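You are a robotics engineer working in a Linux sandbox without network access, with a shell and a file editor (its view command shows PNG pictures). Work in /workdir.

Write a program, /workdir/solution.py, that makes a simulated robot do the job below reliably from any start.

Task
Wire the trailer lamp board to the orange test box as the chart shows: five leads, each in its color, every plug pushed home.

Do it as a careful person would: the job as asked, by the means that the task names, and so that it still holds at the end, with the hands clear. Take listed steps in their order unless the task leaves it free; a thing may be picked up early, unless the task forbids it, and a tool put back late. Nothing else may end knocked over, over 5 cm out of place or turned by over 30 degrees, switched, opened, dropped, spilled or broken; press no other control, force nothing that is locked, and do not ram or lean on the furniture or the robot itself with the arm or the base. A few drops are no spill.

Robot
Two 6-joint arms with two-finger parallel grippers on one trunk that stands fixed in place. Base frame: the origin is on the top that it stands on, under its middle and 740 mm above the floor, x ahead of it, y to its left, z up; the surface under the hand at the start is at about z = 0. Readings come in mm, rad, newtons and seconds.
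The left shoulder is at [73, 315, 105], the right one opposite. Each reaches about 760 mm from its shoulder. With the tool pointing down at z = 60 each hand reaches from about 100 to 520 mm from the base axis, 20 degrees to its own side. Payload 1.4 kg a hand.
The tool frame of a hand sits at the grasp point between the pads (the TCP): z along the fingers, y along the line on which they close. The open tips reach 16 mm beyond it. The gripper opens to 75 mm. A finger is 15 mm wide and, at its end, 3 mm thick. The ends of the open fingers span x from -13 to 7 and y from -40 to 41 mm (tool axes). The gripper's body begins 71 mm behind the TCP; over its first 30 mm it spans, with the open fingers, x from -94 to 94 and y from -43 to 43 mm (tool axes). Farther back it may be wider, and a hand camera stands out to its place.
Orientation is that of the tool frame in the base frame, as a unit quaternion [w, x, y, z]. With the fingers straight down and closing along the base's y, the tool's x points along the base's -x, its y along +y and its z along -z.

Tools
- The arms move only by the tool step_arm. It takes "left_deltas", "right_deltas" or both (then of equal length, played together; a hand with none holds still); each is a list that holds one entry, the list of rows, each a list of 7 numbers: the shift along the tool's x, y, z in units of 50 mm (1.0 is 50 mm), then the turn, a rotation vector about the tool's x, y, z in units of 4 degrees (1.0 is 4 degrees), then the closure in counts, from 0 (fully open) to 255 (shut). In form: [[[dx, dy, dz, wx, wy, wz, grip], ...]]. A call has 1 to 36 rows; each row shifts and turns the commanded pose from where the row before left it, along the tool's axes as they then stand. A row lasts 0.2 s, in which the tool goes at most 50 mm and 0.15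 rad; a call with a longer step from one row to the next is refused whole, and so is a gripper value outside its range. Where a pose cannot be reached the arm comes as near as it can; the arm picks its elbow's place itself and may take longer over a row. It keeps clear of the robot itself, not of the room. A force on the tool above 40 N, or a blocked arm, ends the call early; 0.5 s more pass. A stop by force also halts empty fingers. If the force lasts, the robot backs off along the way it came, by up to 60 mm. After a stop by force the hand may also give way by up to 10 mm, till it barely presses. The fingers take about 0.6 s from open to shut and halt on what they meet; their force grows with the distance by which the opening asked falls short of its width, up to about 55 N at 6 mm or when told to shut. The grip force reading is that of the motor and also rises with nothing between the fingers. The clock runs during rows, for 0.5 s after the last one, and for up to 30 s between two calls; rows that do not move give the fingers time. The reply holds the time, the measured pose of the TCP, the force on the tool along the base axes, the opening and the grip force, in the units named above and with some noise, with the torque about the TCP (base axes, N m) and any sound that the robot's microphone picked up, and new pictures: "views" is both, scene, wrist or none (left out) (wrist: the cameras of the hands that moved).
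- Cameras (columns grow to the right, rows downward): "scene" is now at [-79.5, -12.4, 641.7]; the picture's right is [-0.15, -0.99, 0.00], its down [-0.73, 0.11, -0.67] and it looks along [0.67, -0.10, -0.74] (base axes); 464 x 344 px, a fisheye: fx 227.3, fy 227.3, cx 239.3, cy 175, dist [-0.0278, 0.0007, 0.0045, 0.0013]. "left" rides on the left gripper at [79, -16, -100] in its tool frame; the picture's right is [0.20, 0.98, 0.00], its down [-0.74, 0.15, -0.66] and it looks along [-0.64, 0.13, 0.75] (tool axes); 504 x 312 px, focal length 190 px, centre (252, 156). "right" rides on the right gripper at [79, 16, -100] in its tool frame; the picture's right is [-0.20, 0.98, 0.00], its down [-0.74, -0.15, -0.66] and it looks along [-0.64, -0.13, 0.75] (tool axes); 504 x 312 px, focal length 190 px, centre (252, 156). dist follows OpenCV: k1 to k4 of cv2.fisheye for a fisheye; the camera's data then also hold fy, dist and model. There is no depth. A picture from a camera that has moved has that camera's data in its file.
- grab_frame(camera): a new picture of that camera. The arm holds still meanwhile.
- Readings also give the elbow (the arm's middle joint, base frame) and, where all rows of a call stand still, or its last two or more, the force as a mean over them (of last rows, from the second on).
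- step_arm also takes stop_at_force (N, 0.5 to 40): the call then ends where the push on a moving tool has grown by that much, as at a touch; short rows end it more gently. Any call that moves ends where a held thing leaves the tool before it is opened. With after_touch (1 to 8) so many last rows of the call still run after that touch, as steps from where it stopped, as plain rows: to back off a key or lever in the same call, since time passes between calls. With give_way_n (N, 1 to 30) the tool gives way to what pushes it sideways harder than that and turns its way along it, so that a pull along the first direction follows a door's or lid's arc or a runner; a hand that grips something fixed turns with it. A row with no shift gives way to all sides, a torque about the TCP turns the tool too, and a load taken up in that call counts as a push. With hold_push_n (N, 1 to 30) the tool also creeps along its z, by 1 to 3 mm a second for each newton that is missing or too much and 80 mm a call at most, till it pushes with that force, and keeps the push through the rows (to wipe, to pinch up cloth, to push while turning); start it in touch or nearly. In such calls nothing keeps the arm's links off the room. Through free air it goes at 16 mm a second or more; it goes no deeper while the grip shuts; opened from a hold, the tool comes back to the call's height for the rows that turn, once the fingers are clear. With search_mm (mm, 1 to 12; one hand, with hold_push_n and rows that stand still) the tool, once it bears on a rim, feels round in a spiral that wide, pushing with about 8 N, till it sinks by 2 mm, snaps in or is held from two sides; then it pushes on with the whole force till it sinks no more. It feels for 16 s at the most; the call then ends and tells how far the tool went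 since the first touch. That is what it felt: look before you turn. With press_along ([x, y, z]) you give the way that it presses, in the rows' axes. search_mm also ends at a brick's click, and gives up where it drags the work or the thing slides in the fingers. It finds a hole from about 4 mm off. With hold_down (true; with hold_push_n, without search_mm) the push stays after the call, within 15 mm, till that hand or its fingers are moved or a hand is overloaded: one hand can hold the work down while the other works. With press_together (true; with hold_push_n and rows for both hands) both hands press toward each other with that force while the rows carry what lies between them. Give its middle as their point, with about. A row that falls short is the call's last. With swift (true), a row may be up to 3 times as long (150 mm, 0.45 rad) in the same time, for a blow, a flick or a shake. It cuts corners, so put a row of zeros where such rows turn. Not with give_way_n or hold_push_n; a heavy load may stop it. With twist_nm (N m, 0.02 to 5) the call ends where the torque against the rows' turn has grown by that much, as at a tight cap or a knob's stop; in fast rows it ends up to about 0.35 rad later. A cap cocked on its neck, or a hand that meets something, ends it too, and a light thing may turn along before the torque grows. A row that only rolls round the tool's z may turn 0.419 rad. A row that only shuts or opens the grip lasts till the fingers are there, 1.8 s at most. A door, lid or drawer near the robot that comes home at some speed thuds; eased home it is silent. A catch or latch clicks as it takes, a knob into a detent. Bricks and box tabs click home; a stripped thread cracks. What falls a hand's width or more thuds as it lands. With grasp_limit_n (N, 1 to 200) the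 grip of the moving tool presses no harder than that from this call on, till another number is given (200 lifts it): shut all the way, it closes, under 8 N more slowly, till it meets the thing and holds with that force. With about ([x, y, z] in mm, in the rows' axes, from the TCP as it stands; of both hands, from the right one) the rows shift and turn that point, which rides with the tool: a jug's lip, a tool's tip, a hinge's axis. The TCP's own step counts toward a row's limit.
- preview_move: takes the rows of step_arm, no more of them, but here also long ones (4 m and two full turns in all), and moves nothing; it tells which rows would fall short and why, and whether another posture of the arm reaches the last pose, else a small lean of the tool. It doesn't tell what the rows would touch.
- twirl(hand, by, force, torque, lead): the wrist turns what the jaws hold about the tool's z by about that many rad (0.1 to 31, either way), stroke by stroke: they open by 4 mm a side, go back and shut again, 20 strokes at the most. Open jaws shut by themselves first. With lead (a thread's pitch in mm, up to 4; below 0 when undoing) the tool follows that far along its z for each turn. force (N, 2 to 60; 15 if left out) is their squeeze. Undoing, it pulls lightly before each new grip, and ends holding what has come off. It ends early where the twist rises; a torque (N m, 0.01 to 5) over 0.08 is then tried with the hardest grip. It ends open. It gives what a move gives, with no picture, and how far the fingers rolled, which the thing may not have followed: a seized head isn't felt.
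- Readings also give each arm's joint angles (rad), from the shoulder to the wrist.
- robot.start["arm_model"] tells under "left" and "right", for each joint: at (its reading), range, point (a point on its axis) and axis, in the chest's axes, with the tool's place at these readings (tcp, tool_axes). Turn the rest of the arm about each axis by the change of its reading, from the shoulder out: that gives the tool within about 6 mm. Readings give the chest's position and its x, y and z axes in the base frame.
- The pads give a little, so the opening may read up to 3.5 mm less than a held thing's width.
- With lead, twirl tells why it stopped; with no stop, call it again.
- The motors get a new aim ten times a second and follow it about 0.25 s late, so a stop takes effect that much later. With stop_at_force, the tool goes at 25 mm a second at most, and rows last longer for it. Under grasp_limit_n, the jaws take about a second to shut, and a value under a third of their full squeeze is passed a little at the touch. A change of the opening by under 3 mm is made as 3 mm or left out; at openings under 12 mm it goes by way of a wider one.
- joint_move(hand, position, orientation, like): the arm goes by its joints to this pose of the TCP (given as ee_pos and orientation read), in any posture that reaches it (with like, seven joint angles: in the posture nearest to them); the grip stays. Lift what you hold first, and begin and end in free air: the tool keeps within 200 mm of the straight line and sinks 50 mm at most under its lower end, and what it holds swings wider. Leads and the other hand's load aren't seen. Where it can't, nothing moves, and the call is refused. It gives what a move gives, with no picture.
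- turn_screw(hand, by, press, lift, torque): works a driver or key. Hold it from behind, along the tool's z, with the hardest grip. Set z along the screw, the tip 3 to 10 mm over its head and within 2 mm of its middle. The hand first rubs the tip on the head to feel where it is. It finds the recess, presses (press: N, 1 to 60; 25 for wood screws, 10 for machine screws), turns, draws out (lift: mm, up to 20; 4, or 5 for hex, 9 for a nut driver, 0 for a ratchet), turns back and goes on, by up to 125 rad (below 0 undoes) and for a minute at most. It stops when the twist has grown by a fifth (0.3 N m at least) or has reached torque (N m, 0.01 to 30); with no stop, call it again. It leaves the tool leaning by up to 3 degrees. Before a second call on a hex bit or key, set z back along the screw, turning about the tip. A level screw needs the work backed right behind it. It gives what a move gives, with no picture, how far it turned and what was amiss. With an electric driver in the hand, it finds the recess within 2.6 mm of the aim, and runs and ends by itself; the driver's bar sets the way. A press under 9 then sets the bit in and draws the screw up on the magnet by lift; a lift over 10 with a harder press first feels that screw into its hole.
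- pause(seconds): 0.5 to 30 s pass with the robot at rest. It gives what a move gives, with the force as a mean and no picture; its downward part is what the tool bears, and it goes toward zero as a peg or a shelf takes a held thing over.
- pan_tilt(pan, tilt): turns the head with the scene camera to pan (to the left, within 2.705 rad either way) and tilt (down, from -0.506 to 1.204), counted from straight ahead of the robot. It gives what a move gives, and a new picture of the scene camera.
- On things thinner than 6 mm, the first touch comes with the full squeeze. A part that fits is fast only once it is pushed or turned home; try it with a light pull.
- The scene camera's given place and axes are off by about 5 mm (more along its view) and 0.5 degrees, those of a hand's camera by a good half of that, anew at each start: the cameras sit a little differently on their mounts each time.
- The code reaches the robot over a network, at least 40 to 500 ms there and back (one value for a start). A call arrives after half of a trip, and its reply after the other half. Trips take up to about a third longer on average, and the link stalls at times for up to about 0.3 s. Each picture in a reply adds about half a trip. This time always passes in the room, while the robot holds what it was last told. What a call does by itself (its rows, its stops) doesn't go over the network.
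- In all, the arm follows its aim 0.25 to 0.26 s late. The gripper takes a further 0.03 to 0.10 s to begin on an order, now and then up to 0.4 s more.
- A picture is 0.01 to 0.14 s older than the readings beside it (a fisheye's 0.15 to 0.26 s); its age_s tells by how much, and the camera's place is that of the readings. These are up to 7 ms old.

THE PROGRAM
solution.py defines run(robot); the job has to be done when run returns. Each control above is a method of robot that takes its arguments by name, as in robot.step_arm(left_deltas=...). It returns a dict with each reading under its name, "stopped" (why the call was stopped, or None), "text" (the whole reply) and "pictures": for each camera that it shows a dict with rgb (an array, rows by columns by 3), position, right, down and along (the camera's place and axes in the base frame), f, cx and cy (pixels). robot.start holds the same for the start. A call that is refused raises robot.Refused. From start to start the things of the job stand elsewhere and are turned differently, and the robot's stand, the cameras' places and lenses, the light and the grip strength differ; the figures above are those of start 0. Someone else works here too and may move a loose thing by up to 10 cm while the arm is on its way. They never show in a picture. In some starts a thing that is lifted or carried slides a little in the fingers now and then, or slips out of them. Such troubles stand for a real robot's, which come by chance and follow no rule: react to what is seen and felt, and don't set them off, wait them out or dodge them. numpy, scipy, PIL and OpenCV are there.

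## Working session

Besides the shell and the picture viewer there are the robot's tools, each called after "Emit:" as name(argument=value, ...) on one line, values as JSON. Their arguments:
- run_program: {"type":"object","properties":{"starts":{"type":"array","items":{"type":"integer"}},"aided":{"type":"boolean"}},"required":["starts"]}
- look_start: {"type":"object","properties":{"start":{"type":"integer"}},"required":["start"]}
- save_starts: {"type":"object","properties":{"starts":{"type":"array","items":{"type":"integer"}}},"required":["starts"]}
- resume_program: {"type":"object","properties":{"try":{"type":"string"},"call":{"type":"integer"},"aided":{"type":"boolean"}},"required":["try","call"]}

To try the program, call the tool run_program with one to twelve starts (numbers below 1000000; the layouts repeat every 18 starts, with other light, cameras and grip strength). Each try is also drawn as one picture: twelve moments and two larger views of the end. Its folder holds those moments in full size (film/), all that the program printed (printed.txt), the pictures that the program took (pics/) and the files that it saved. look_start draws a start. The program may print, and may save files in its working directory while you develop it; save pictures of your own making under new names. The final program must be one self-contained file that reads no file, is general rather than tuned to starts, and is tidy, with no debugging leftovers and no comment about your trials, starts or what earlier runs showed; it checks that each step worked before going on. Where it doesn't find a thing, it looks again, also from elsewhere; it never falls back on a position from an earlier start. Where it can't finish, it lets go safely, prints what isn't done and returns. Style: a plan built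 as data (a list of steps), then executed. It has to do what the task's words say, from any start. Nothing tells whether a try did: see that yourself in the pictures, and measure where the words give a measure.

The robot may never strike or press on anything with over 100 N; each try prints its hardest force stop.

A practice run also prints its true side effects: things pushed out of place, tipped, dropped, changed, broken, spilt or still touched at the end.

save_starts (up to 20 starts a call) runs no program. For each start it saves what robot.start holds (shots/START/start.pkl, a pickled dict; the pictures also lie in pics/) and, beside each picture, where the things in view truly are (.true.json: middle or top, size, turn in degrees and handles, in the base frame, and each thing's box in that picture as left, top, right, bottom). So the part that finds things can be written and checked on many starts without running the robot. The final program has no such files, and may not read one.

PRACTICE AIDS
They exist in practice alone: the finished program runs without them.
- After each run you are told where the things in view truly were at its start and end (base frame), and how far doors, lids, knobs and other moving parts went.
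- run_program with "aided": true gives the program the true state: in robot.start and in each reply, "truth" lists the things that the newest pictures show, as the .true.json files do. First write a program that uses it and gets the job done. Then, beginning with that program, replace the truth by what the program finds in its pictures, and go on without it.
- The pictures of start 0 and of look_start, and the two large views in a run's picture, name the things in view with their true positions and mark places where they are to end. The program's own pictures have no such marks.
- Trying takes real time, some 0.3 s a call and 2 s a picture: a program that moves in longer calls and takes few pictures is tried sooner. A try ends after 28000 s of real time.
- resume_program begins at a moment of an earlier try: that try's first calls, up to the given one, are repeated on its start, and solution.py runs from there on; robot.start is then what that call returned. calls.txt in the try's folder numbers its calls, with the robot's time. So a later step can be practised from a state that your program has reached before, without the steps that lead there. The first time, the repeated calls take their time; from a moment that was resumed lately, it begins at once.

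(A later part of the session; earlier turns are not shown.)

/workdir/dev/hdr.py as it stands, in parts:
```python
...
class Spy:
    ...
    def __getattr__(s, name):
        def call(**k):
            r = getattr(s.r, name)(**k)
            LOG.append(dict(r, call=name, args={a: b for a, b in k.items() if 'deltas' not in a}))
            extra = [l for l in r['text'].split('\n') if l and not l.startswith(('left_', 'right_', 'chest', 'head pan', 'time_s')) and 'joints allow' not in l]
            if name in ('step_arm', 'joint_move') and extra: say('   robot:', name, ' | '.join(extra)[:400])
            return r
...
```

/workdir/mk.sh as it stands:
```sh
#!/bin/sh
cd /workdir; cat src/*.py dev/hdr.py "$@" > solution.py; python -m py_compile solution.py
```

```bash
cd /workdir && for s in 0 1 2 3; do echo == $s; grep -E "STEP|TROUBLE|END|survey|rings|Traceback|robot:" runs/023_start$s/out.txt | grep -v "heard: snap" | cut -c1-200; done; ls -la --time-style=full-iso runs/023_start*/out.txt
```

```text
== 0
[51] rings [10, 8, 10, 10, 10, 8, 9, 8, 5, 5, 10, 10, 10, 8, 10, 10, 8, 10, 6, 7] miss 0.34 6.4 box [232.1  42.7  -0.1] board [349.5  40.2   1. ] table [array([ 24., -31.], dtype=float32), array([ 22.
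[65] survey {'white': (np.float64(0.88), [217.0, 455.0]), 'yellow': (np.float64(0.76), [301.0, 528.0]), 'blue': (np.float64(0.78), [412.0, 336.0]), 'brown': (np.float64(0.45), [223.0, -348.0]), 'green
[65] STEP brown lamp board 142
[77]    robot: step_arm right hand out of reach, approached as far as the arm can: row 4 (row 4: the arm would meet the robot's body; short by 3.0 mm and 0.017 rad)
[78] TROUBLE the right arm was stopped: out of reach
[86] STEP brown lamp board 188
[96]    robot: step_arm right hand out of reach, approached as far as the arm can: row 3 (row 3: the arm would meet the robot's body; short by 4.0 mm and 0.0 rad)
[97] TROUBLE the right arm was stopped: out of reach
[105] STEP brown lamp board 225
[176] STEP brown test box 378
[247] STEP green lamp board 550
[312] STEP green test box 686
[366] TROUBLE the green plug doesn't snap home
[374] STEP green test box 838
[393] TROUBLE the right hand missed the green plug
[401] STEP green test box 884
[420] TROUBLE the right hand missed the green plug
[428] STEP white test box 943
[512] STEP white lamp board 1134
[570] STEP yellow lamp board 1292
[704] TROUBLE the yellow plug doesn't enter its socket
[710]    robot: step_arm left hand out of reach, approached as far as the arm can: row 9 (row 9: the arm would meet the robot's body; short by 28.0 mm and 0.052 rad)
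[711] Traceback (most recent call last):
Traceback (most recent call last):
== 1
[51] rings [9, 7, 10, 8, 10, 10, 6, 10, 8, 5, 10, 10, 9, 8, 10, 10, 9, 5, 5, 5] miss 0.33 3.2 box [280.4 136.8  -0.1] board [395.1 137.9   1.2] table [array([ 19., -25.], dtype=float32), array([ 20., 
[65] survey {'white': (np.float64(0.73), [335.0, 707.0]), 'yellow': (np.float64(0.68), [381.0, 605.0]), 'blue': (np.float64(0.7), [472.0, 552.0]), 'brown': (np.float64(0.8), [505.0, -227.0]), 'green':
[65] STEP green lamp board 150
[117] STEP green test box 285
[199] STEP brown lamp board 455
[256] STEP brown test box 588
[271] TROUBLE the right hand missed the brown plug
[279] STEP brown test box 629
[292] TROUBLE the right hand missed the brown plug
[300] STEP brown test box 673
[327] TROUBLE the right hand missed the brown plug
[335] STEP white test box 738
[395] STEP white lamp board 908
[415] TROUBLE no white plug is seen where it can be taken
[423] STEP white lamp board 976
[443] TROUBLE no white plug is seen where it can be taken
[451] STEP white lamp board 1044
[471] TROUBLE no white plug is seen where it can be taken
[479] STEP yellow lamp board 1109
[547] STEP yellow test box 1284
[567] TROUBLE no yellow plug is seen where it can be taken
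[575] STEP yellow test box 1344
[595] TROUBLE no yellow plug is seen where it can be taken
[603] STEP yellow test box 1420
[623] TROUBLE no yellow plug is seen where it can be taken
[631] STEP blue lamp board 1494
[747] TROUBLE the blue plug doesn't enter its socket
[755] STEP blue lamp board 1764
[839] STEP blue test box 1978
[859] TROUBLE no blue plug is seen where it can be taken
[867] STEP blue test box 2044
[888] TROUBLE no blue plug is seen where it can be taken
[896] STEP blue test box 2133
[916] TROUBLE no blue plug is seen where it can be taken
[924] END 6 2209.9 170.685131821
== 2
[51] rings [8, 10, 10, 8, 10, 10, 4, 10, 7, 5, 10, 10, 8, 9, 8, 10, 10, 6, 6, 5] miss 0.3 2.9 box [273.9 142.1   0.2] board [396.5 142.6   0.3] table [array([ 19., -26.], dtype=float32), array([ 23., 
[64] survey {'white': (np.float64(0.93), [287.0, 561.0]), 'blue': (np.float64(0.83), [393.0, 461.0]), 'yellow': (np.float64(0.79), [364.0, 681.0]), 'brown': (np.float64(0.52), [345.0, -151.0]), 'green
[64] STEP green lamp board 124
[148] STEP green test box 287
[195] STEP brown lamp board 378
[239] STEP brown test box 470
[289] STEP white test box 565
[311] TROUBLE the right hand can't reach its goal
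[319] STEP white test box 633
[382] STEP white lamp board 787
[436] TROUBLE the white plug doesn't snap home
[444] STEP white lamp board 949
[496]    robot: step_arm stops so far: 1, the hardest at 41 N | stopped in row 10 (left hand): the force on the tool passed its limit at 41 N (the readings are from after the stop); the commanded pose
[497]    robot: joint_move stops so far: 1, the hardest at 41 N
[497] TROUBLE the left arm was stopped: stopped in row 10 (left hand): the force on the tool passed its limit at 41 N (the readings are from after the stop); the commanded pose is now the measured one
[498]    robot: step_arm stops so far: 1, the hardest at 41 N
[499]    robot: step_arm stops so far: 1, the hardest at 41 N
[500]    robot: step_arm stops so far: 1, the hardest at 41 N
[501]    robot: step_arm stops so far: 1, the hardest at 41 N
[502]    robot: step_arm stops so far: 1, the hardest at 41 N
[503]    robot: step_arm stops so far: 1, the hardest at 41 N
[504]    robot: step_arm stops so far: 1, the hardest at 41 N
[505]    robot: step_arm stops so far: 1, the hardest at 41 N
[505] STEP white lamp board 1099
[506]    robot: step_arm stops so far: 1, the hardest at 41 N
[507]    robot: step_arm stops so far: 1, the hardest at 41 N
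[508]    robot: step_arm stops so far: 1, the hardest at 41 N
[509]    robot: step_arm stops so far: 1, the hardest at 41 N
[510]    robot: step_arm stops so far: 1, the hardest at 41 N
[511]    robot: step_arm stops so far: 1, the hardest at 41 N
[512]    robot: step_arm stops so far: 1, the hardest at 41 N
[513]    robot: step_arm stops so far: 1, the hardest at 41 N
[514]    robot: step_arm stops so far: 1, the hardest at 41 N
[515]    robot: step_arm stops so far: 1, the hardest at 41 N
[516]    robot: step_arm stops so far: 1, the hardest at 41 N
[517]    robot: step_arm stops so far: 1, the hardest at 41 N
[518]    robot: step_arm stops so far: 1, the hardest at 41 N
[519]    robot: step_arm stops so far: 1, the hardest at 41 N
[520]    robot: step_arm stops so far: 1, the hardest at 41 N
[521]    robot: step_arm stops so far: 1, the hardest at 41 N
[522]    robot: step_arm stops so far: 1, the hardest at 41 N
[523]    robot: step_arm stops so far: 1, the hardest at 41 N
[524]    robot: step_arm stops so far: 1, the hardest at 41 N
[525]    robot: step_arm stops so far: 1, the hardest at 41 N
[526]    robot: step_arm stops so far: 1, the hardest at 41 N
[527]    robot: step_arm stops so far: 1, the hardest at 41 N
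[528]    robot: step_arm stops so far: 1, the hardest at 41 N
[529]    robot: step_arm stops so far: 1, the hardest at 41 N
[530]    robot: step_arm stops so far: 1, the hardest at 41 N
[531]    robot: step_arm stops so far: 1, the hardest at 41 N
[532]    robot: step_arm stops so far: 1, the hardest at 41 N
[533]    robot: step_arm stops so far: 1, the hardest at 41 N
[534]    robot: step_arm stops so far: 1, the hardest at 41 N
[535]    robot: step_arm stops so far: 1, the hardest at 41 N
[536]    robot: step_arm stops so far: 1, the hardest at 41 N
[537]    robot: step_arm stops so far: 1, the hardest at 41 N
[538]    robot: step_arm stops so far: 1, the hardest at 41 N
[539]    robot: step_arm stops so far: 1, the hardest at 41 N
[540]    robot: step_arm stops so far: 1, the hardest at 41 N
[541]    robot: step_arm stops so far: 1, the hardest at 41 N
[542]    robot: step_arm stops so far: 1, the hardest at 41 N
[543]    robot: step_arm stops so far: 1, the hardest at 41 N
[544]    robot: step_arm stops so far: 1, the hardest at 41 N
[545]    robot: step_arm stops so far: 1, the hardest at 41 N
[546]    robot: step_arm stops so far: 1, the hardest at 41 N
[547]    robot: step_arm stops so far: 1, the hardest at 41 N
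[548]    robot: step_arm stops so far: 1, the hardest at 41 N
[549]    robot: step_arm stops so far: 1, the hardest at 41 N
[550]    robot: step_arm stops so far: 1, the hardest at 41 N
[551]    robot: step_arm stops so far: 1, the hardest at 41 N
[552]    robot: step_arm stops so far: 1, the hardest at 41 N
[553]    robot: step_arm stops so far: 1, the hardest at 41 N
[554]    robot: step_arm stops so far: 1, the hardest at 41 N
[555]    robot: step_arm stops so far: 1, the hardest at 41 N
[556]    robot: step_arm stops so far: 1, the hardest at 41 N
[557]    robot: step_arm stops so far: 1, the hardest at 41 N
[558]    robot: step_arm stops so far: 1, the hardest at 41 N
[559]    robot: step_arm stops so far: 1, the hardest at 41 N
[560]    robot: step_arm stops so far: 1, the hardest at 41 N
[561]    robot: step_arm stops so far: 1, the hardest at 41 N
[562]    robot: step_arm stops so far: 1, the hardest at 41 N
[563]    robot: step_arm stops so far: 1, the hardest at 41 N
[565]    robot: step_arm stops so far: 1, the hardest at 41 N
[566]    robot: step_arm stops so far: 1, the hardest at 41 N
[567]    robot: step_arm stops so far: 1, the hardest at 41 N
[568]    robot: step_arm stops so far: 1, the hardest at 41 N
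[569]    robot: step_arm stops so far: 1, the hardest at 41 N
[569] STEP yellow lamp board 1254
[570]    robot: step_arm stops so far: 1, the hardest at 41 N
[571]    robot: step_arm stops so far: 1, the hardest at 41 N
[572]    robot: step_arm stops so far: 1, the hardest at 41 N
[573]    robot: step_arm stops so far: 1, the hardest at 41 N
[574]    robot: step_arm stops so far: 1, the hardest at 41 N
[575]    robot: step_arm stops so far: 1, the hardest at 41 N
[576]    robot: step_arm stops so far: 1, the hardest at 41 N
[577]    robot: step_arm stops so far: 1, the hardest at 41 N
[578]    robot: step_arm stops so far: 1, the hardest at 41 N
[579]    robot: step_arm stops so far: 1, the hardest at 41 N
[580]    robot: step_arm stops so far: 1, the hardest at 41 N
[581]    robot: step_arm stops so far: 1, the hardest at 41 N
[582]    robot: step_arm stops so far: 1, the hardest at 41 N
[583]    robot: step_arm stops so far: 1, the hardest at 41 N
[584]    robot: step_arm stops so far: 1, the hardest at 41 N
[585]    robot: step_arm stops so far: 1, the hardest at 41 N
[586]    robot: step_arm stops so far: 1, the hardest at 41 N
[587]    robot: step_arm stops so far: 1, the hardest at 41 N
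[588]    robot: step_arm stops so far: 1, the hardest at 41 N
[589]    robot: step_arm stops so far: 1, the hardest at 41 N
[590]    robot: step_arm stops so far: 1, the hardest at 41 N
[591]    robot: step_arm stops so far: 1, the hardest at 41 N
[592]    robot: step_arm stops so far: 1, the hardest at 41 N
[593]    robot: step_arm stops so far: 1, the hardest at 41 N
[594]    robot: step_arm stops so far: 1, the hardest at 41 N
[595]    robot: step_arm stops so far: 1, the hardest at 41 N
[596]    robot: step_arm stops so far: 1, the hardest at 41 N
[597]    robot: step_arm stops so far: 1, the hardest at 41 N
[598]    robot: step_arm stops so far: 1, the hardest at 41 N
[599]    robot: step_arm stops so far: 1, the hardest at 41 N
[600]    robot: step_arm stops so far: 1, the hardest at 41 N
[601]    robot: step_arm stops so far: 1, the hardest at 41 N
[602]    robot: step_arm stops so far: 1, the hardest at 41 N
[603]    robot: step_arm stops so far: 1, the hardest at 41 N
[604]    robot: step_arm stops so far: 1, the hardest at 41 N
[605]    robot: step_arm stops so far: 1, the hardest at 41 N
[606]    robot: step_arm stops so far: 1, the hardest at 41 N
[607]    robot: step_arm stops so far: 1, the hardest at 41 N
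[608]    robot: step_arm stops so far: 1, the hardest at 41 N
[609]    robot: step_arm stops so far: 1, the hardest at 41 N
[610]    robot: step_arm stops so far: 1, the hardest at 41 N
[611]    robot: step_arm stops so far: 1, the hardest at 41 N
[612]    robot: step_arm stops so far: 1, the hardest at 41 N
[613]    robot: step_arm stops so far: 1, the hardest at 41 N
[614]    robot: step_arm stops so far: 1, the hardest at 41 N
[615]    robot: step_arm stops so far: 1, the hardest at 41 N
[616]    robot: step_arm stops so far: 1, the hardest at 41 N
[617]    robot: step_arm stops so far: 1, the hardest at 41 N
[618]    robot: step_arm stops so far: 1, the hardest at 41 N
[619]    robot: step_arm stops so far: 1, the hardest at 41 N
[620]    robot: step_arm stops so far: 1, the hardest at 41 N
[621]    robot: step_arm stops so far: 1, the hardest at 41 N
[622]    robot: step_arm stops so far: 1, the hardest at 41 N
[623]    robot: step_arm stops so far: 1, the hardest at 41 N
[624]    robot: step_arm stops so far: 1, the hardest at 41 N
[625]    robot: step_arm stops so far: 1, the hardest at 41 N
[626]    robot: step_arm stops so far: 1, the hardest at 41 N
[627]    robot: step_arm stops so far: 1, the hardest at 41 N
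[628]    robot: step_arm stops so far: 1, the hardest at 41 N
[629]    robot: step_arm stops so far: 1, the hardest at 41 N
[630]    robot: step_arm stops so far: 1, the hardest at 41 N
[632]    robot: step_arm stops so far: 1, the hardest at 41 N
[633]    robot: step_arm stops so far: 1, the hardest at 41 N
[634]    robot: step_arm stops so far: 1, the hardest at 41 N
[635]    robot: step_arm stops so far: 1, the hardest at 41 N
[636]    robot: step_arm stops so far: 1, the hardest at 41 N
[636] STEP yellow test box 1410
[637]    robot: step_arm stops so far: 1, the hardest at 41 N
[638]    robot: step_arm stops so far: 1, the hardest at 41 N
[639]    robot: step_arm stops so far: 1, the hardest at 41 N
[640]    robot: step_arm stops so far: 1, the hardest at 41 N
[641]    robot: step_arm stops so far: 1, the hardest at 41 N
[642]    robot: step_arm stops so far: 1, the hardest at 41 N
[643]    robot: step_arm stops so far: 1, the hardest at 41 N
[644]    robot: step_arm stops so far: 1, the hardest at 41 N
[645]    robot: step_arm stops so far: 1, the hardest at 41 N
[646]    robot: step_arm stops so far: 1, the hardest at 41 N
[647]    robot: step_arm stops so far: 1, the hardest at 41 N
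[648]    robot: step_arm stops so far: 1, the hardest at 41 N
[649]    robot: step_arm stops so far: 1, the hardest at 41 N
[650]    robot: step_arm stops so far: 1, the hardest at 41 N
[651]    robot: step_arm stops so far: 1, the hardest at 41 N
[652]    robot: step_arm stops so far: 1, the hardest at 41 N
[653]    robot: step_arm stops so far: 1, the hardest at 41 N
[654]    robot: step_arm stops so far: 1, the hardest at 41 N
[655]    robot: step_arm stops so far: 1, the hardest at 41 N
[656]    robot: step_arm stops so far: 1, the hardest at 41 N
[657]    robot: step_arm stops so far: 1, the hardest at 41 N
[658]    robot: step_arm stops so far: 1, the hardest at 41 N
[659]    robot: step_arm stops so far: 1, the hardest at 41 N
[660]    robot: step_arm stops so far: 1, the hardest at 41 N
[661]    robot: step_arm stops so far: 1, the hardest at 41 N
[662]    robot: step_arm stops so far: 1, the hardest at 41 N
[663]    robot: step_arm stops so far: 1, the hardest at 41 N
[664]    robot: step_arm stops so far: 1, the hardest at 41 N
[665]    robot: step_arm stops so far: 1, the hardest at 41 N
[666]    robot: step_arm stops so far: 1, the hardest at 41 N
< truncated lines 248-617 >
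....0]), 'green': (np.float64(0.78), [484.0, -335.0]), 'brown'
[64] STEP green lamp board 133
[112] STEP green test box 262
[205] STEP brown lamp board 453
[252] STEP brown test box 562
[326] STEP white test box 719
[348] TROUBLE the right hand can't reach its goal
[356] STEP white test box 789
[416] STEP white lamp board 949
[429] TROUBLE the white plug is no longer where it was seen
[437] STEP white lamp board 991
[444] TROUBLE the white plug is no longer where it was seen
[452] STEP white lamp board 1021
[459] TROUBLE the white plug is no longer where it was seen
[467] STEP yellow lamp board 1051
[528] STEP yellow test box 1218
[646] TROUBLE the yellow plug doesn't enter its socket
[654] STEP yellow test box 1486
[701]    robot: step_arm stops so far: 1, the hardest at 40 N | stopped in row 11 (right hand): the force on the tool passed its limit at 40 N (the readings are from after the stop); the commanded pos
[702]    robot: joint_move stops so far: 1, the hardest at 40 N
[702] TROUBLE the right arm was stopped: stopped in row 11 (right hand): the force on the tool passed its limit at 40 N (the readings are from after the stop); the commanded pose is now the measured o
[703]    robot: step_arm stops so far: 1, the hardest at 40 N
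[704]    robot: step_arm stops so far: 1, the hardest at 40 N
[705]    robot: step_arm stops so far: 1, the hardest at 40 N
[706]    robot: step_arm stops so far: 1, the hardest at 40 N
[707]    robot: step_arm stops so far: 1, the hardest at 40 N
[708]    robot: step_arm stops so far: 1, the hardest at 40 N
[709]    robot: step_arm stops so far: 1, the hardest at 40 N
[710]    robot: step_arm stops so far: 1, the hardest at 40 N
[710] STEP yellow test box 1634
[711]    robot: step_arm stops so far: 1, the hardest at 40 N
[712]    robot: step_arm stops so far: 1, the hardest at 40 N
[713]    robot: step_arm stops so far: 1, the hardest at 40 N
[714]    robot: step_arm stops so far: 1, the hardest at 40 N
[715]    robot: step_arm stops so far: 1, the hardest at 40 N
[716]    robot: step_arm stops so far: 1, the hardest at 40 N
[717]    robot: step_arm stops so far: 1, the hardest at 40 N
[718]    robot: step_arm stops so far: 1, the hardest at 40 N
[719]    robot: step_arm stops so far: 1, the hardest at 40 N
[720]    robot: step_arm stops so far: 1, the hardest at 40 N
[721]    robot: step_arm stops so far: 1, the hardest at 40 N
[722]    robot: step_arm stops so far: 1, the hardest at 40 N
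[723]    robot: step_arm stops so far: 1, the hardest at 40 N
[724]    robot: step_arm stops so far: 1, the hardest at 40 N
[725]    robot: step_arm stops so far: 1, the hardest at 40 N
[726]    robot: step_arm stops so far: 1, the hardest at 40 N
[727]    robot: step_arm stops so far: 1, the hardest at 40 N
[728]    robot: step_arm stops so far: 1, the hardest at 40 N
[729]    robot: step_arm stops so far: 1, the hardest at 40 N
[730]    robot: step_arm stops so far: 1, the hardest at 40 N
[731]    robot: step_arm stops so far: 1, the hardest at 40 N
[732]    robot: step_arm stops so far: 1, the hardest at 40 N
[733]    robot: step_arm stops so far: 1, the hardest at 40 N
[734]    robot: step_arm stops so far: 1, the hardest at 40 N
[735]    robot: step_arm stops so far: 1, the hardest at 40 N
[736]    robot: step_arm stops so far: 1, the hardest at 40 N
[737]    robot: step_arm stops so far: 1, the hardest at 40 N
[738]    robot: step_arm stops so far: 1, the hardest at 40 N
[739]    robot: step_arm stops so far: 1, the hardest at 40 N
[740]    robot: step_arm stops so far: 1, the hardest at 40 N
[741]    robot: step_arm stops so far: 1, the hardest at 40 N
[742]    robot: step_arm stops so far: 1, the hardest at 40 N
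[743]    robot: step_arm stops so far: 1, the hardest at 40 N
[744]    robot: step_arm stops so far: 1, the hardest at 40 N
[745]    robot: step_arm stops so far: 1, the hardest at 40 N
[746]    robot: step_arm stops so far: 1, the hardest at 40 N
[747]    robot: step_arm stops so far: 1, the hardest at 40 N
[748]    robot: step_arm stops so far: 1, the hardest at 40 N
[749]    robot: step_arm stops so far: 1, the hardest at 40 N
[750]    robot: step_arm stops so far: 1, the hardest at 40 N
[751]    robot: step_arm stops so far: 1, the hardest at 40 N
[751] TROUBLE the left hand missed the yellow plug
[752]    robot: step_arm stops so far: 1, the hardest at 40 N
[753]    robot: step_arm stops so far: 2, the hardest at 40 N | stopped in row 1 (left hand): the force on the tool passed its limit at 40 N (the readings are from after the stop); the commanded pose 
[754]    robot: joint_move stops so far: 2, the hardest at 40 N
[755]    robot: step_arm stops so far: 2, the hardest at 40 N
[756]    robot: step_arm stops so far: 2, the hardest at 40 N
[757]    robot: step_arm stops so far: 2, the hardest at 40 N
[758]    robot: step_arm stops so far: 2, the hardest at 40 N
[759]    robot: step_arm stops so far: 2, the hardest at 40 N
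[760]    robot: step_arm stops so far: 2, the hardest at 40 N
[760] STEP blue lamp board 1750
[761]    robot: step_arm stops so far: 2, the hardest at 40 N
[762]    robot: step_arm stops so far: 2, the hardest at 40 N
[763]    robot: step_arm stops so far: 2, the hardest at 40 N
[764]    robot: step_arm stops so far: 2, the hardest at 40 N
[765]    robot: step_arm stops so far: 2, the hardest at 40 N
[766]    robot: step_arm stops so far: 2, the hardest at 40 N
[767]    robot: step_arm stops so far: 2, the hardest at 40 N
[768]    robot: step_arm stops so far: 2, the hardest at 40 N
[769]    robot: step_arm stops so far: 2, the hardest at 40 N
[770]    robot: step_arm stops so far: 2, the hardest at 40 N
[771]    robot: step_arm stops so far: 2, the hardest at 40 N
[772]    robot: step_arm stops so far: 2, the hardest at 40 N
[773]    robot: step_arm stops so far: 2, the hardest at 40 N
[774]    robot: step_arm stops so far: 2, the hardest at 40 N
[775]    robot: step_arm stops so far: 2, the hardest at 40 N
[776]    robot: step_arm stops so far: 2, the hardest at 40 N
[777]    robot: step_arm stops so far: 2, the hardest at 40 N
[778]    robot: step_arm stops so far: 2, the hardest at 40 N
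[779]    robot: step_arm stops so far: 2, the hardest at 40 N
[779] TROUBLE the left hand missed the blue plug
[780]    robot: step_arm stops so far: 2, the hardest at 40 N
[781]    robot: step_arm stops so far: 2, the hardest at 40 N
[782]    robot: step_arm stops so far: 2, the hardest at 40 N
[783]    robot: step_arm stops so far: 2, the hardest at 40 N
[784]    robot: step_arm stops so far: 2, the hardest at 40 N
[785]    robot: step_arm stops so far: 2, the hardest at 40 N
[786]    robot: step_arm stops so far: 2, the hardest at 40 N
[787]    robot: step_arm stops so far: 2, the hardest at 40 N
[787] STEP blue lamp board 1807
[788]    robot: step_arm stops so far: 2, the hardest at 40 N
[789]    robot: step_arm stops so far: 2, the hardest at 40 N
[790]    robot: step_arm stops so far: 2, the hardest at 40 N
[791]    robot: step_arm stops so far: 2, the hardest at 40 N
[792]    robot: step_arm stops so far: 2, the hardest at 40 N
[793]    robot: step_arm stops so far: 2, the hardest at 40 N
[794]    robot: step_arm stops so far: 2, the hardest at 40 N
[795]    robot: step_arm stops so far: 2, the hardest at 40 N
[796]    robot: step_arm stops so far: 2, the hardest at 40 N
[797]    robot: step_arm stops so far: 2, the hardest at 40 N
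[798]    robot: step_arm stops so far: 2, the hardest at 40 N
[799]    robot: step_arm stops so far: 2, the hardest at 40 N
[800]    robot: step_arm stops so far: 2, the hardest at 40 N
[801]    robot: step_arm stops so far: 2, the hardest at 40 N
[801] TROUBLE the left hand missed the blue plug
[802]    robot: step_arm stops so far: 2, the hardest at 40 N
[803]    robot: step_arm stops so far: 2, the hardest at 40 N
[804]    robot: step_arm stops so far: 2, the hardest at 40 N
[805]    robot: step_arm stops so far: 2, the hardest at 40 N
[806]    robot: step_arm stops so far: 2, the hardest at 40 N
[807]    robot: step_arm stops so far: 2, the hardest at 40 N
[808]    robot: step_arm stops so far: 2, the hardest at 40 N
[809]    robot: step_arm stops so far: 2, the hardest at 40 N
[809] STEP blue lamp board 1851
[810]    robot: step_arm stops so far: 2, the hardest at 40 N
[811]    robot: step_arm stops so far: 2, the hardest at 40 N
[812]    robot: step_arm stops so far: 2, the hardest at 40 N
[813]    robot: step_arm stops so far: 2, the hardest at 40 N
[814]    robot: step_arm stops so far: 2, the hardest at 40 N
[815]    robot: step_arm stops so far: 2, the hardest at 40 N
[816]    robot: step_arm stops so far: 2, the hardest at 40 N
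[817]    robot: step_arm stops so far: 2, the hardest at 40 N
[818]    robot: step_arm stops so far: 2, the hardest at 40 N
[819]    robot: step_arm stops so far: 2, the hardest at 40 N
[820]    robot: step_arm stops so far: 2, the hardest at 40 N
[821]    robot: step_arm stops so far: 2, the hardest at 40 N
[822]    robot: step_arm stops so far: 2, the hardest at 40 N
[823]    robot: step_arm stops so far: 2, the hardest at 40 N
[824]    robot: step_arm stops so far: 2, the hardest at 40 N
[825]    robot: step_arm stops so far: 2, the hardest at 40 N
[826]    robot: step_arm stops so far: 2, the hardest at 40 N
[827]    robot: step_arm stops so far: 2, the hardest at 40 N
[828]    robot: step_arm stops so far: 2, the hardest at 40 N
[829]    robot: step_arm stops so far: 2, the hardest at 40 N
[829] TROUBLE the left hand missed the blue plug
[830]    robot: step_arm stops so far: 2, the hardest at 40 N
[831]    robot: step_arm stops so far: 2, the hardest at 40 N
[832]    robot: step_arm stops so far: 2, the hardest at 40 N
[833]    robot: step_arm stops so far: 2, the hardest at 40 N
[834]    robot: step_arm stops so far: 2, the hardest at 40 N
[835]    robot: step_arm stops so far: 2, the hardest at 40 N
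[836]    robot: step_arm stops so far: 2, the hardest at 40 N
[837]    robot: step_arm stops so far: 2, the hardest at 40 N
[837] STEP blue test box 1913
[838]    robot: step_arm stops so far: 2, the hardest at 40 N
[839]    robot: step_arm stops so far: 2, the hardest at 40 N
[840]    robot: step_arm stops so far: 2, the hardest at 40 N
[841]    robot: step_arm stops so far: 2, the hardest at 40 N
[842]    robot: step_arm stops so far: 2, the hardest at 40 N
[843]    robot: step_arm stops so far: 2, the hardest at 40 N
[844]    robot: step_arm stops so far: 2, the hardest at 40 N
[845]    robot: step_arm stops so far: 2, the hardest at 40 N
[846]    robot: step_arm stops so far: 2, the hardest at 40 N
[847]    robot: step_arm stops so far: 2, the hardest at 40 N
[848]    robot: step_arm stops so far: 2, the hardest at 40 N
[849]    robot: step_arm stops so far: 2, the hardest at 40 N
[850]    robot: step_arm stops so far: 2, the hardest at 40 N
[851]    robot: step_arm stops so far: 2, the hardest at 40 N
[851] TROUBLE the left hand missed the blue plug
[852]    robot: step_arm stops so far: 2, the hardest at 40 N
[853]    robot: step_arm stops so far: 2, the hardest at 40 N
[854]    robot: step_arm stops so far: 2, the hardest at 40 N
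[855]    robot: step_arm stops so far: 2, the hardest at 40 N
[856]    robot: step_arm stops so far: 2, the hardest at 40 N
[857]    robot: step_arm stops so far: 2, the hardest at 40 N
[858]    robot: step_arm stops so far: 2, the hardest at 40 N
[859]    robot: step_arm stops so far: 2, the hardest at 40 N
[859] STEP blue test box 1961
[860]    robot: step_arm stops so far: 2, the hardest at 40 N
[861]    robot: step_arm stops so far: 2, the hardest at 40 N
[862]    robot: step_arm stops so far: 2, the hardest at 40 N
[863]    robot: step_arm stops so far: 2, the hardest at 40 N
[864]    robot: step_arm stops so far: 2, the hardest at 40 N
[865]    robot: step_arm stops so far: 2, the hardest at 40 N
[866]    robot: step_arm stops so far: 2, the hardest at 40 N
[867]    robot: step_arm stops so far: 2, the hardest at 40 N
[868]    robot: step_arm stops so far: 2, the hardest at 40 N
[869]    robot: step_arm stops so far: 2, the hardest at 40 N
[870]    robot: step_arm stops so far: 2, the hardest at 40 N
[871]    robot: step_arm stops so far: 2, the hardest at 40 N
[872]    robot: step_arm stops so far: 2, the hardest at 40 N
[873]    robot: step_arm stops so far: 2, the hardest at 40 N
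[874]    robot: step_arm stops so far: 2, the hardest at 40 N
[875]    robot: step_arm stops so far: 2, the hardest at 40 N
[876]    robot: step_arm stops so far: 2, the hardest at 40 N
[876] TROUBLE the left hand missed the blue plug
[877]    robot: step_arm stops so far: 2, the hardest at 40 N
[878]    robot: step_arm stops so far: 2, the hardest at 40 N
[879]    robot: step_arm stops so far: 2, the hardest at 40 N
[880]    robot: step_arm stops so far: 2, the hardest at 40 N
[881]    robot: step_arm stops so far: 2, the hardest at 40 N
[882]    robot: step_arm stops so far: 2, the hardest at 40 N
[883]    robot: step_arm stops so far: 2, the hardest at 40 N
[884]    robot: step_arm stops so far: 2, the hardest at 40 N
[884] STEP blue test box 2009
[885]    robot: step_arm stops so far: 2, the hardest at 40 N
[886]    robot: step_arm stops so far: 2, the hardest at 40 N
[887]    robot: step_arm stops so far: 2, the hardest at 40 N
[888]    robot: step_arm stops so far: 2, the hardest at 40 N
[889]    robot: step_arm stops so far: 2, the hardest at 40 N
[890]    robot: step_arm stops so far: 2, the hardest at 40 N
[891]    robot: step_arm stops so far: 2, the hardest at 40 N
[892]    robot: step_arm stops so far: 2, the hardest at 40 N
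[893]    robot: step_arm stops so far: 2, the hardest at 40 N
[894]    robot: step_arm stops so far: 2, the hardest at 40 N
[895]    robot: step_arm stops so far: 2, the hardest at 40 N
[896]    robot: step_arm stops so far: 2, the hardest at 40 N
[897]    robot: step_arm stops so far: 2, the hardest at 40 N
[898]    robot: step_arm stops so far: 2, the hardest at 40 N
[898] TROUBLE the left hand missed the blue plug
[899]    robot: step_arm stops so far: 2, the hardest at 40 N
[900]    robot: step_arm stops so far: 2, the hardest at 40 N
[901]    robot: step_arm stops so far: 2, the hardest at 40 N
[902]    robot: step_arm stops so far: 2, the hardest at 40 N
[903]    robot: step_arm stops so far: 2, the hardest at 40 N
[904]    robot: step_arm stops so far: 2, the hardest at 40 N
[905]    robot: step_arm stops so far: 2, the hardest at 40 N
[906]    robot: step_arm stops so far: 2, the hardest at 40 N
[906] END 6 2054.2 148.025250059
-rw-r--r-- 1 agent agent 16528 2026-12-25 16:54:37.783962617 +0000 runs/023_start0/out.txt
-rw-r--r-- 1 agent agent 15311 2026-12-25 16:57:43.623954271 +0000 runs/023_start1/out.txt
-rw-r--r-- 1 agent agent 55340 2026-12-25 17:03:44.840293652 +0000 runs/023_start2/out.txt
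-rw-r--r-- 1 agent agent 31937 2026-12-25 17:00:14.571947492 +0000 runs/023_start3/out.txt
```

View /workdir/runs/023_start2/film.png

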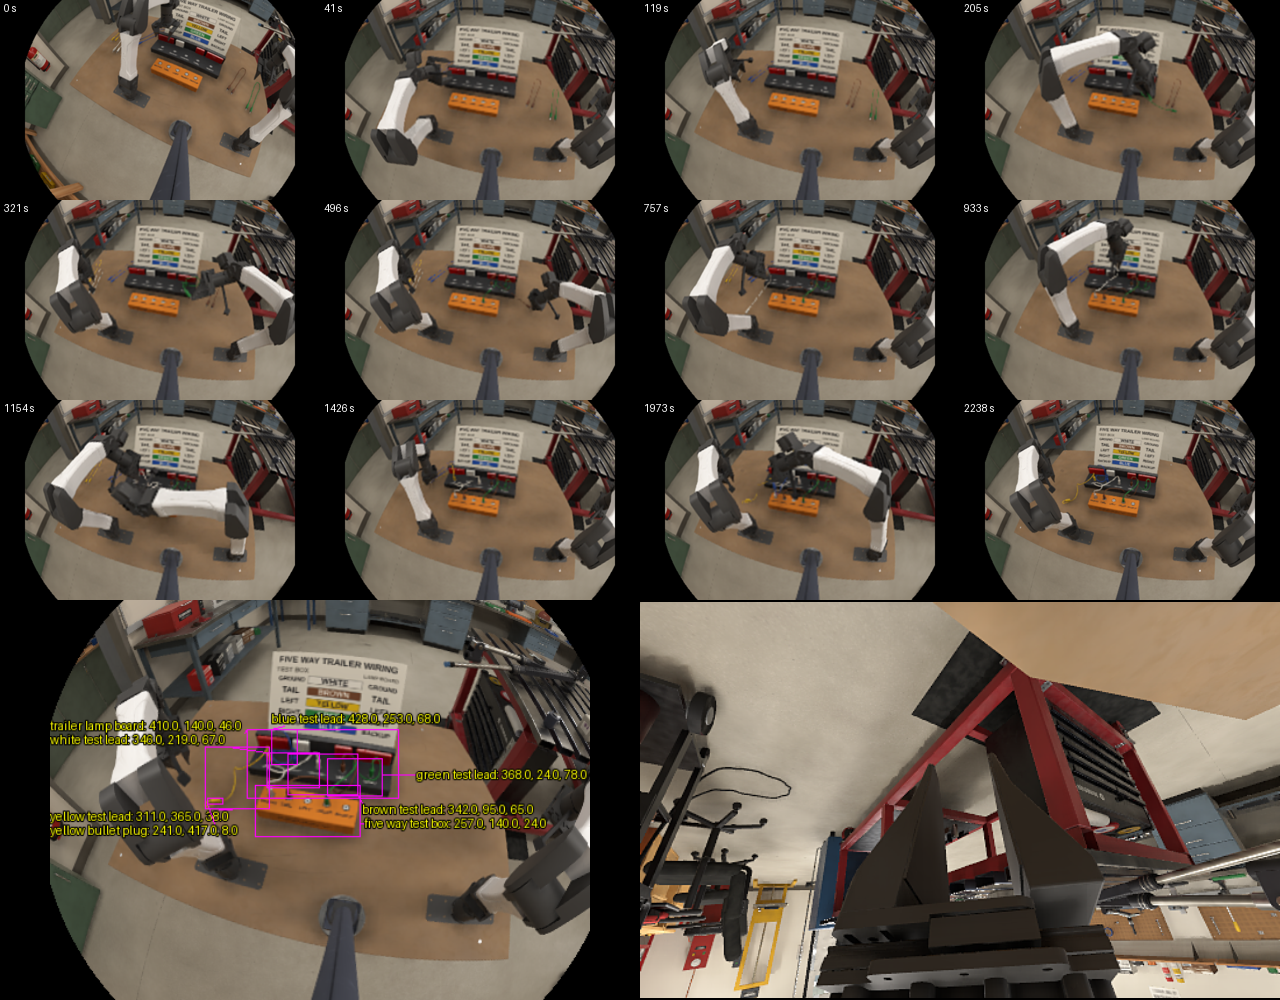

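```bash
cd /workdir && python - <<'E'
s=open('dev/hdr.py').read()
s=s.replace("'time_s')) and","'time_s', 'stops so far', 'heard: snap')) and")
open('dev/hdr.py','w').write(s)
E
cat > dev/o.sh <<'E'
#!/bin/sh
# usage: o.sh RUN from to [pattern]
grep -vE "stops so far: [0-9]+, the hardest at [0-9]+ N$|heard: snap$" /workdir/runs/$1/out.txt | awk -F'[][]' -v a=${2:-0} -v b=${3:-99999} '$2>=a && $2<=b' | grep -E "${4:-.}" | sed 's/  */ /g; s/\[ /[/g; s/ \]/]/g' | cut -c1-${W:-170}
E
chmod +x dev/o.sh; dev/o.sh 023_start0 312 420; tail -22 runs/023_start0/out.txt | grep -A12 Traceback | cut -c1-150 | tail -12
```

```text
[312] STEP green test box 686
[315] found green views 1 costs [1. 130.3]
[315] pick green right [373.5 -267.6 6.5] [-0.5 -0.9] angle -90.0 tilt 0.0
[318] seen 0.77 [0. -0.7 1.2]
[320] seen 0.74 [-0. -0.8 -0.4]
[324] settle [1.6 2.9 0.5] 
[325] down rise 2.4 miss [1.3 -0.3 1.8]
[327] settle [2.5 1.] 
[328] down rise -0.2 miss [1.2 1.7 0.3]
[329] closed 2.1
[331] hold right score 0.7 off [2.8 -0. 1.7] angle [-90. -89.8] 2.1
[331] meet 25 cost 0.8 [0.8 1. 1.1] [199. -106. 190.] roll 101.0 pin [0.8 -0.4 -0.5] giver [0.2 0.9 -0.4] taker [0.4 -0.3 -0.8] y [-0.3 -0.9 0.2] ray [-0.1 -0.3 -0.9]
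[336] seen 0.81 [-0.7 -1.9 1.1] [0.8 2.1 0.]
[338] seen 0.79 [-0.9 0.4 0.8] [-1. 1.9 0.]
[343] settle [2. 1.6 1.7 1.4 1.] 
[344] closed 11.8
[347] hold left score 0.59 off [-2.6 0.5 0.3] angle [25.7 23.6] 11.8
[348] insertion cost -2.0 turn -60.0 outward -61.0 120
[352] socket [-0.2 0.1] 1.0
[354] socket [-0. -0.2] 0.94
[356] settle [1.9 0.8] 
[357] sunk 2.7 [-1.3 2.7] [-0.4 0. 14.5]
[358] socket [1.7 -1.9] 0.92
[360] settle [3.9 0.7] 
[361] sunk 10.3 [-0. -0.6] [1.1 0.8 7.4]
[362] pushed 8 False [-0.3 0.7 0.1] [0. 1.6 16.1]
[363] pushed 15 False [-0.9 1.7 -6.1] [-1.3 4.9 24.1]
[364] pushed 22 False [-1.7 3.3 -8.4] [-2.1 3. 32.8]
[365] eased [0.4 -0.3 1.3]
[366] TROUBLE the green plug doesn't snap home
[374] STEP green test box 838
[378] found green views 2 costs [10.3 15.3]
[378] pick green right [214.8 -239.4 6.5] [-0.4 -0.9] angle -90.0 tilt 0.0
[382] seen 0.55 [0. -1.8 -2.9]
[384] seen 0.5 [0. -0.2 0.6]
[386] settle [1.1] 
[387] down rise 4.5 miss [1.2 -0.8 2.5]
[391] settle [2.9 2.1 4.1 0.9] 
[392] down rise 0.8 miss [1.2 0.7 -0.1]
[393] closed 5.9
[393] TROUBLE the right hand missed the green plug
[401] STEP green test box 884
[409] found green views 4 costs [5.4 11.7]
[409] pick green right [220.9 -250.6 6.5] [-0.1 -1.] angle -90.0 tilt 0.0
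[412] seen 0.43 [0. -2.5 5.2]
[414] seen 0.37 [0. 0.1 0.2]
[418] settle [1.3 2. 0.9] 
[419] down rise 2.2 miss [1. -2.4 1.2]
[420] closed 0.0
[420] TROUBLE the right hand missed the green plug
  File "solution.py", line 1290, in run
    execute(bench,make_plan(bench))
    ~~~~~~~^^^^^^^^^^^^^^^^^^^^^^^^
  File "solution.py", line 1245, in execute
    let_go(bench, colour)
    ~~~~~~^^^^^^^^^^^^^^^
  File "solution.py", line 1199, in let_go
    bench.travel(hand, q[np.argmax(room > 0.1)])
    ~~~~~~~~~~~~^^^^^^^^^^^^^^^^^^^^^^^^^^^^^^^^
  File "solution.py", line 647, in travel
    hand.follow(routes(vias)[0, 1:], pace)
    ~~~~~~~~~~~^^^^^^^^^^^^^^^^^^^^^^^^^^^
```

```bash
cd /workdir && dev/o.sh 023_start0 570 704 | grep -v settle; cat dev/notes.py
```

```text
[570] STEP yellow lamp board 1292
[572] found yellow views 1 costs [4.6 5.1 117.9 122.]
[572] pick yellow left [289.4 524.2 6.5] [-0.9 -0.3] angle 90.0 tilt 0.0
[575] seen 0.94 [0. 2.5 0.9]
[577] seen 0.67 [0. -1.3 -1.4]
[584] down rise 3.8 miss [1.2 -0.8 -1.6]
[585] closed 11.8
[587] hold left score 0.61 off [-2.9 0.3 -0.9] angle [90. 90.6] 11.8
[587] meet -100 cost 3.4 [3.4 9.2 18.9 4.2 7.2 6.9] [245. 176. 186.] roll 120.0 pin [-0.8 0.3 -0.5] giver [0.3 -0.5 -0.8] taker [0.7 0.4 -0.5] y [0. -0.8 -0.6] ray [0.2 0
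[592] seen 0.31 [1.7 1.3 2.1] [-1.4 1.2 -0.]
[594] seen 0.25 [0.5 4.2 2.8] [-0.5 1.6 -0.]
[599] closed 2.1
[602] hold right score 0.52 off [-3.2 0.2 0.1] angle [-99. -98.3] 1.9
[603] meet 25 cost 6.2 [6.5 6.4 6.2] [253. 217. 184.] roll 227.0 pin [0.6 -0.5 -0.6] giver [-0.4 0.6 -0.7] taker [0.7 -0.1 -0.7] y [-0.7 -0. -0.7] ray [0.5 0.4 -0.7]
[608] seen 0.56 [1.2 -1.6 1.7] [-0.1 1.7 -0.]
[610] seen 0.45 [0.7 -1.6 1.7] [0.1 0.3 -0.]
[618] closed 11.8
[621] hold left score 0.31 off [-0.6 0.2 1.8] angle [25.2 19.2] 11.8
[622] insertion cost 6.2 turn -25.0 outward -21.0 120
[625] socket [0.2 1.2] 0.83
[627] socket [-0.1 0.3] 0.67
[635] sunk 0.0 [-2.1 0.1] [0.3 -0.7 13.4]
[636] socket [-0.5 0.] 0.58
[641] sunk 3.9 [1.7 -0.8] [2.5 -0.6 7.9]
[642] socket [4.1 -2.7] 0.78
[644] sunk 3.9 [-2.2 1.9] [0. 0.9 12.6]
[645] socket [0.2 1.] 0.75
[655] sunk 0.2 [-0.7 -0.3] [1.7 0.2 10.5]
[656] socket [-4. 1.] 0.78
[663] sunk 3.4 [1.6 -0.3] [-3.6 2.2 4.4]
[664] socket [3.4 -1.] 0.83
[670] sunk 3.7 [-1.9 0.7] [0.6 -0.5 6.5]
[671] socket [0.3 -0.1] 0.86
[677] sunk 3.3 [-2.3 0.6] [-4.6 3.2 6.5]
[678] socket [-0.3 -0.2] 0.94
[686] sunk 4.2 [-2.2 1.1] [-0.1 -1.8 12.2]
[687] socket [1. -0.1] 0.86
[692] sunk 3.8 [-2.8 1.1] [2.8 0.2 8.9]
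[693] socket [-0.7 0.3] 0.83
[701] sunk 0.1 [0.1 -0.6] [-1.7 0.4 14.3]
[702] socket [-3.8 1.6] 0.78
[704] TROUBLE the yellow plug doesn't enter its socket
import sys
exec(open('/workdir/dev/lib.py').read()); exec(src())
# usage: notes.py run first last [tags] [half]
L=log(sys.argv[1]); a,b=int(sys.argv[2]),int(sys.argv[3]); tags=sys.argv[4].split(',') if len(sys.argv)>4 and sys.argv[4]!='all' else None
h=int(sys.argv[5]) if len(sys.argv)>5 else 55
ims=[];lab=[]
for n in L['notes']:
    if a<=n['n']<=b and (not tags or n['tag'] in tags):
        p=topic(n['pic']); lines=[l for P in n['plugs'] for l in plug_lines(p,P)]
        if h==0: im=zoom(p.rgb,[252,252],252,1,lines)[:312]
        else: im=zoom(p.rgb,p.project(apply(n['plugs'][0],[0,0,-8])) if n['plugs'] else [252,156],h,140/h,lines,gamma=0.8)
        ims.append(im); lab.append(f"{n['n']} {n['tag']} {n['side']}")
mont(ims,cols=5 if h else 3,labels=lab)
```

```bash
cd /workdir && python dev/notes.py 023_start0 585 660 all 55
```

```text
(no output)
```

View /workdir/pics/a.png

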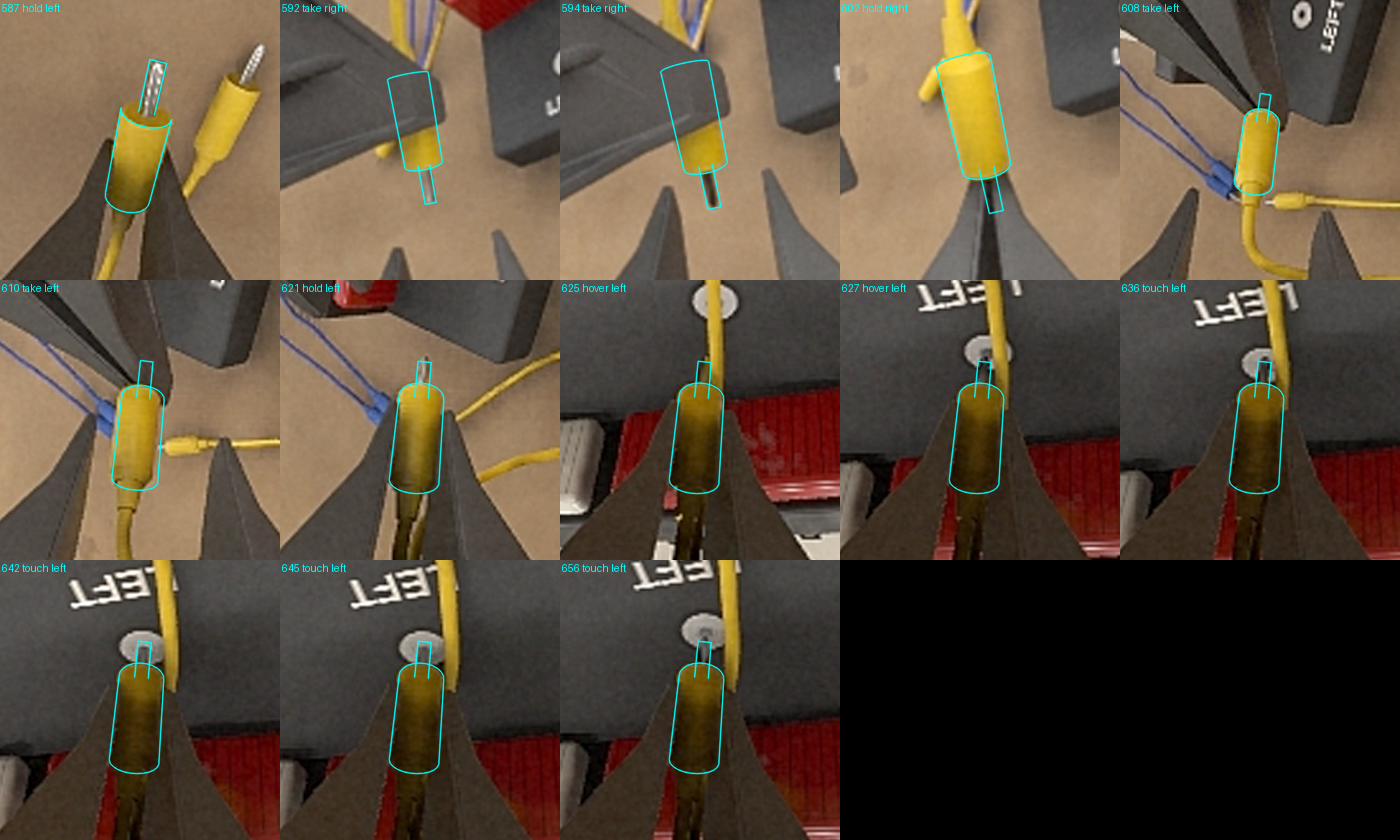

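```bash
cd /workdir && dev/o.sh 023_start1 256 480 | grep -vE "settle|meet|socket|pushed 8|eased|truth" | head -70; dev/o.sh 023_start1 631 750 "sunk|hold|insertion"
```

```text
[256] STEP brown test box 588
[261] found brown views 2 costs [1.8 8.1]
[261] pick brown right [373.4 -134. 6.5] [-0.2 -1.] angle 115.0 tilt 0.0
[264] seen 0.76 [0. -0.5 -1.3]
[266] seen 0.56 [0. -0.8 1.5]
[270] down rise 1.2 miss [1.3 -1.4 0.]
[271] closed 0.0
[271] TROUBLE the right hand missed the brown plug
[279] STEP brown test box 629
[281] found brown views 1 costs [1.8 8.3]
[281] pick brown right [373.4 -130. 6.5] [-0.4 -0.9] angle 115.0 tilt 0.0
[284] seen 0.8 [0. -0.3 1.8]
[286] seen 0.57 [0. 0.4 2.3]
[291] down rise 1.6 miss [1.3 -0.9 -0.1]
[292] closed 0.0
[292] TROUBLE the right hand missed the brown plug
[300] STEP brown test box 673
[302] found brown views 1 costs [1.8 8.1]
[302] pick brown right [373.4 -130. 6.5] [-0.3 -1.] angle 115.0 tilt 0.0
[305] seen 0.78 [-0. -0.2 2.2]
[307] seen 0.51 [0. 0.1 1.3]
[315] down rise 1.9 miss [1.3 -0.7 -2.8]
[321] down rise -0.7 miss [1.4 -0.7 2.5]
[326] down rise 0.0 miss [1.3 1.2 -0.2]
[327] closed 0.0
[327] TROUBLE the right hand missed the brown plug
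[335] STEP white test box 738
[337] found white views 1 costs [4.1 4.6 143.2 145.8]
[337] pick white left [323.7 671.1 6.5] [-1. 0.2] angle 90.0 tilt 0.0
[340] seen 0.77 [-0. 2.4 0.6]
[342] seen 0.49 [0. 0.3 -1.9]
[351] down rise 3.4 miss [1.2 -0.1 0.1]
[352] closed 11.7
[354] hold left score 0.42 off [-2.6 0.5 1.6] angle [89.8 90.4] 11.7
[359] seen 0.31 [2.3 -1.4 0.] [-6.2 -1.3 0.]
[361] seen 0.27 [2.1 -0.8 0.] [-3.1 0. 0.]
[363] closed 2.1
[366] hold right score 0.55 off [-1.7 0.1 -1.1] angle [-100.1 -99.9] 2.1
[372] seen 0.64 [4.8 0.2 0.9] [2.3 -0.6 0.]
[374] seen 0.48 [1.4 3. 1.1] [1.4 -1.3 0.]
[377] closed 12.0
[380] hold left score 0.45 off [-1.8 -0.1 2.1] angle [25. 25.8] 12.0
[381] insertion cost -1.7 turn -45.0 outward -16.0 120
[389] sunk 8.0 [-0.6 -0.] [-0.3 0.4 4.4]
[395] STEP white lamp board 908
[415] TROUBLE no white plug is seen where it can be taken
[423] STEP white lamp board 976
[443] TROUBLE no white plug is seen where it can be taken
[451] STEP white lamp board 1044
[471] TROUBLE no white plug is seen where it can be taken
[479] STEP yellow lamp board 1109
[653] hold left score 0.42 off [-2.5 0.2 -1.5] angle [100.2 102.5] 11.7
[677] hold left score 0.31 off [0.8 0.4 -1.4] angle [25.1 24.4] 11.7
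[678] insertion cost 5.4 turn -30.0 outward -15.0 120
[685] sunk 2.5 [-2.1 0.4] [-0.9 -0.3 15.1]
[689] sunk 2.7 [-2.7 0.2] [-3.1 1.3 11.8]
[693] sunk 3.0 [-2.4 0.3] [-0.1 -0.7 13.5]
[699] sunk 2.4 [-2.8 -0.2] [1.4 1. 8.1]
[706] sunk 2.7 [-2.8 1.1] [-4.5 1.2 6.9]
[713] sunk 2.4 [-3.5 1.7] [0.6 -1.3 8.2]
[719] sunk 2.6 [-0.8 -0.1] [-5.6 2.2 6.4]
[725] sunk 2.9 [-2.6 1.6] [-4. 1.6 10.1]
[733] sunk 2.1 [-3.1 -0.] [1.2 0.7 7.4]
[744] sunk 2.9 [-1.7 -1.1] [-5. 2. 7.1]
```

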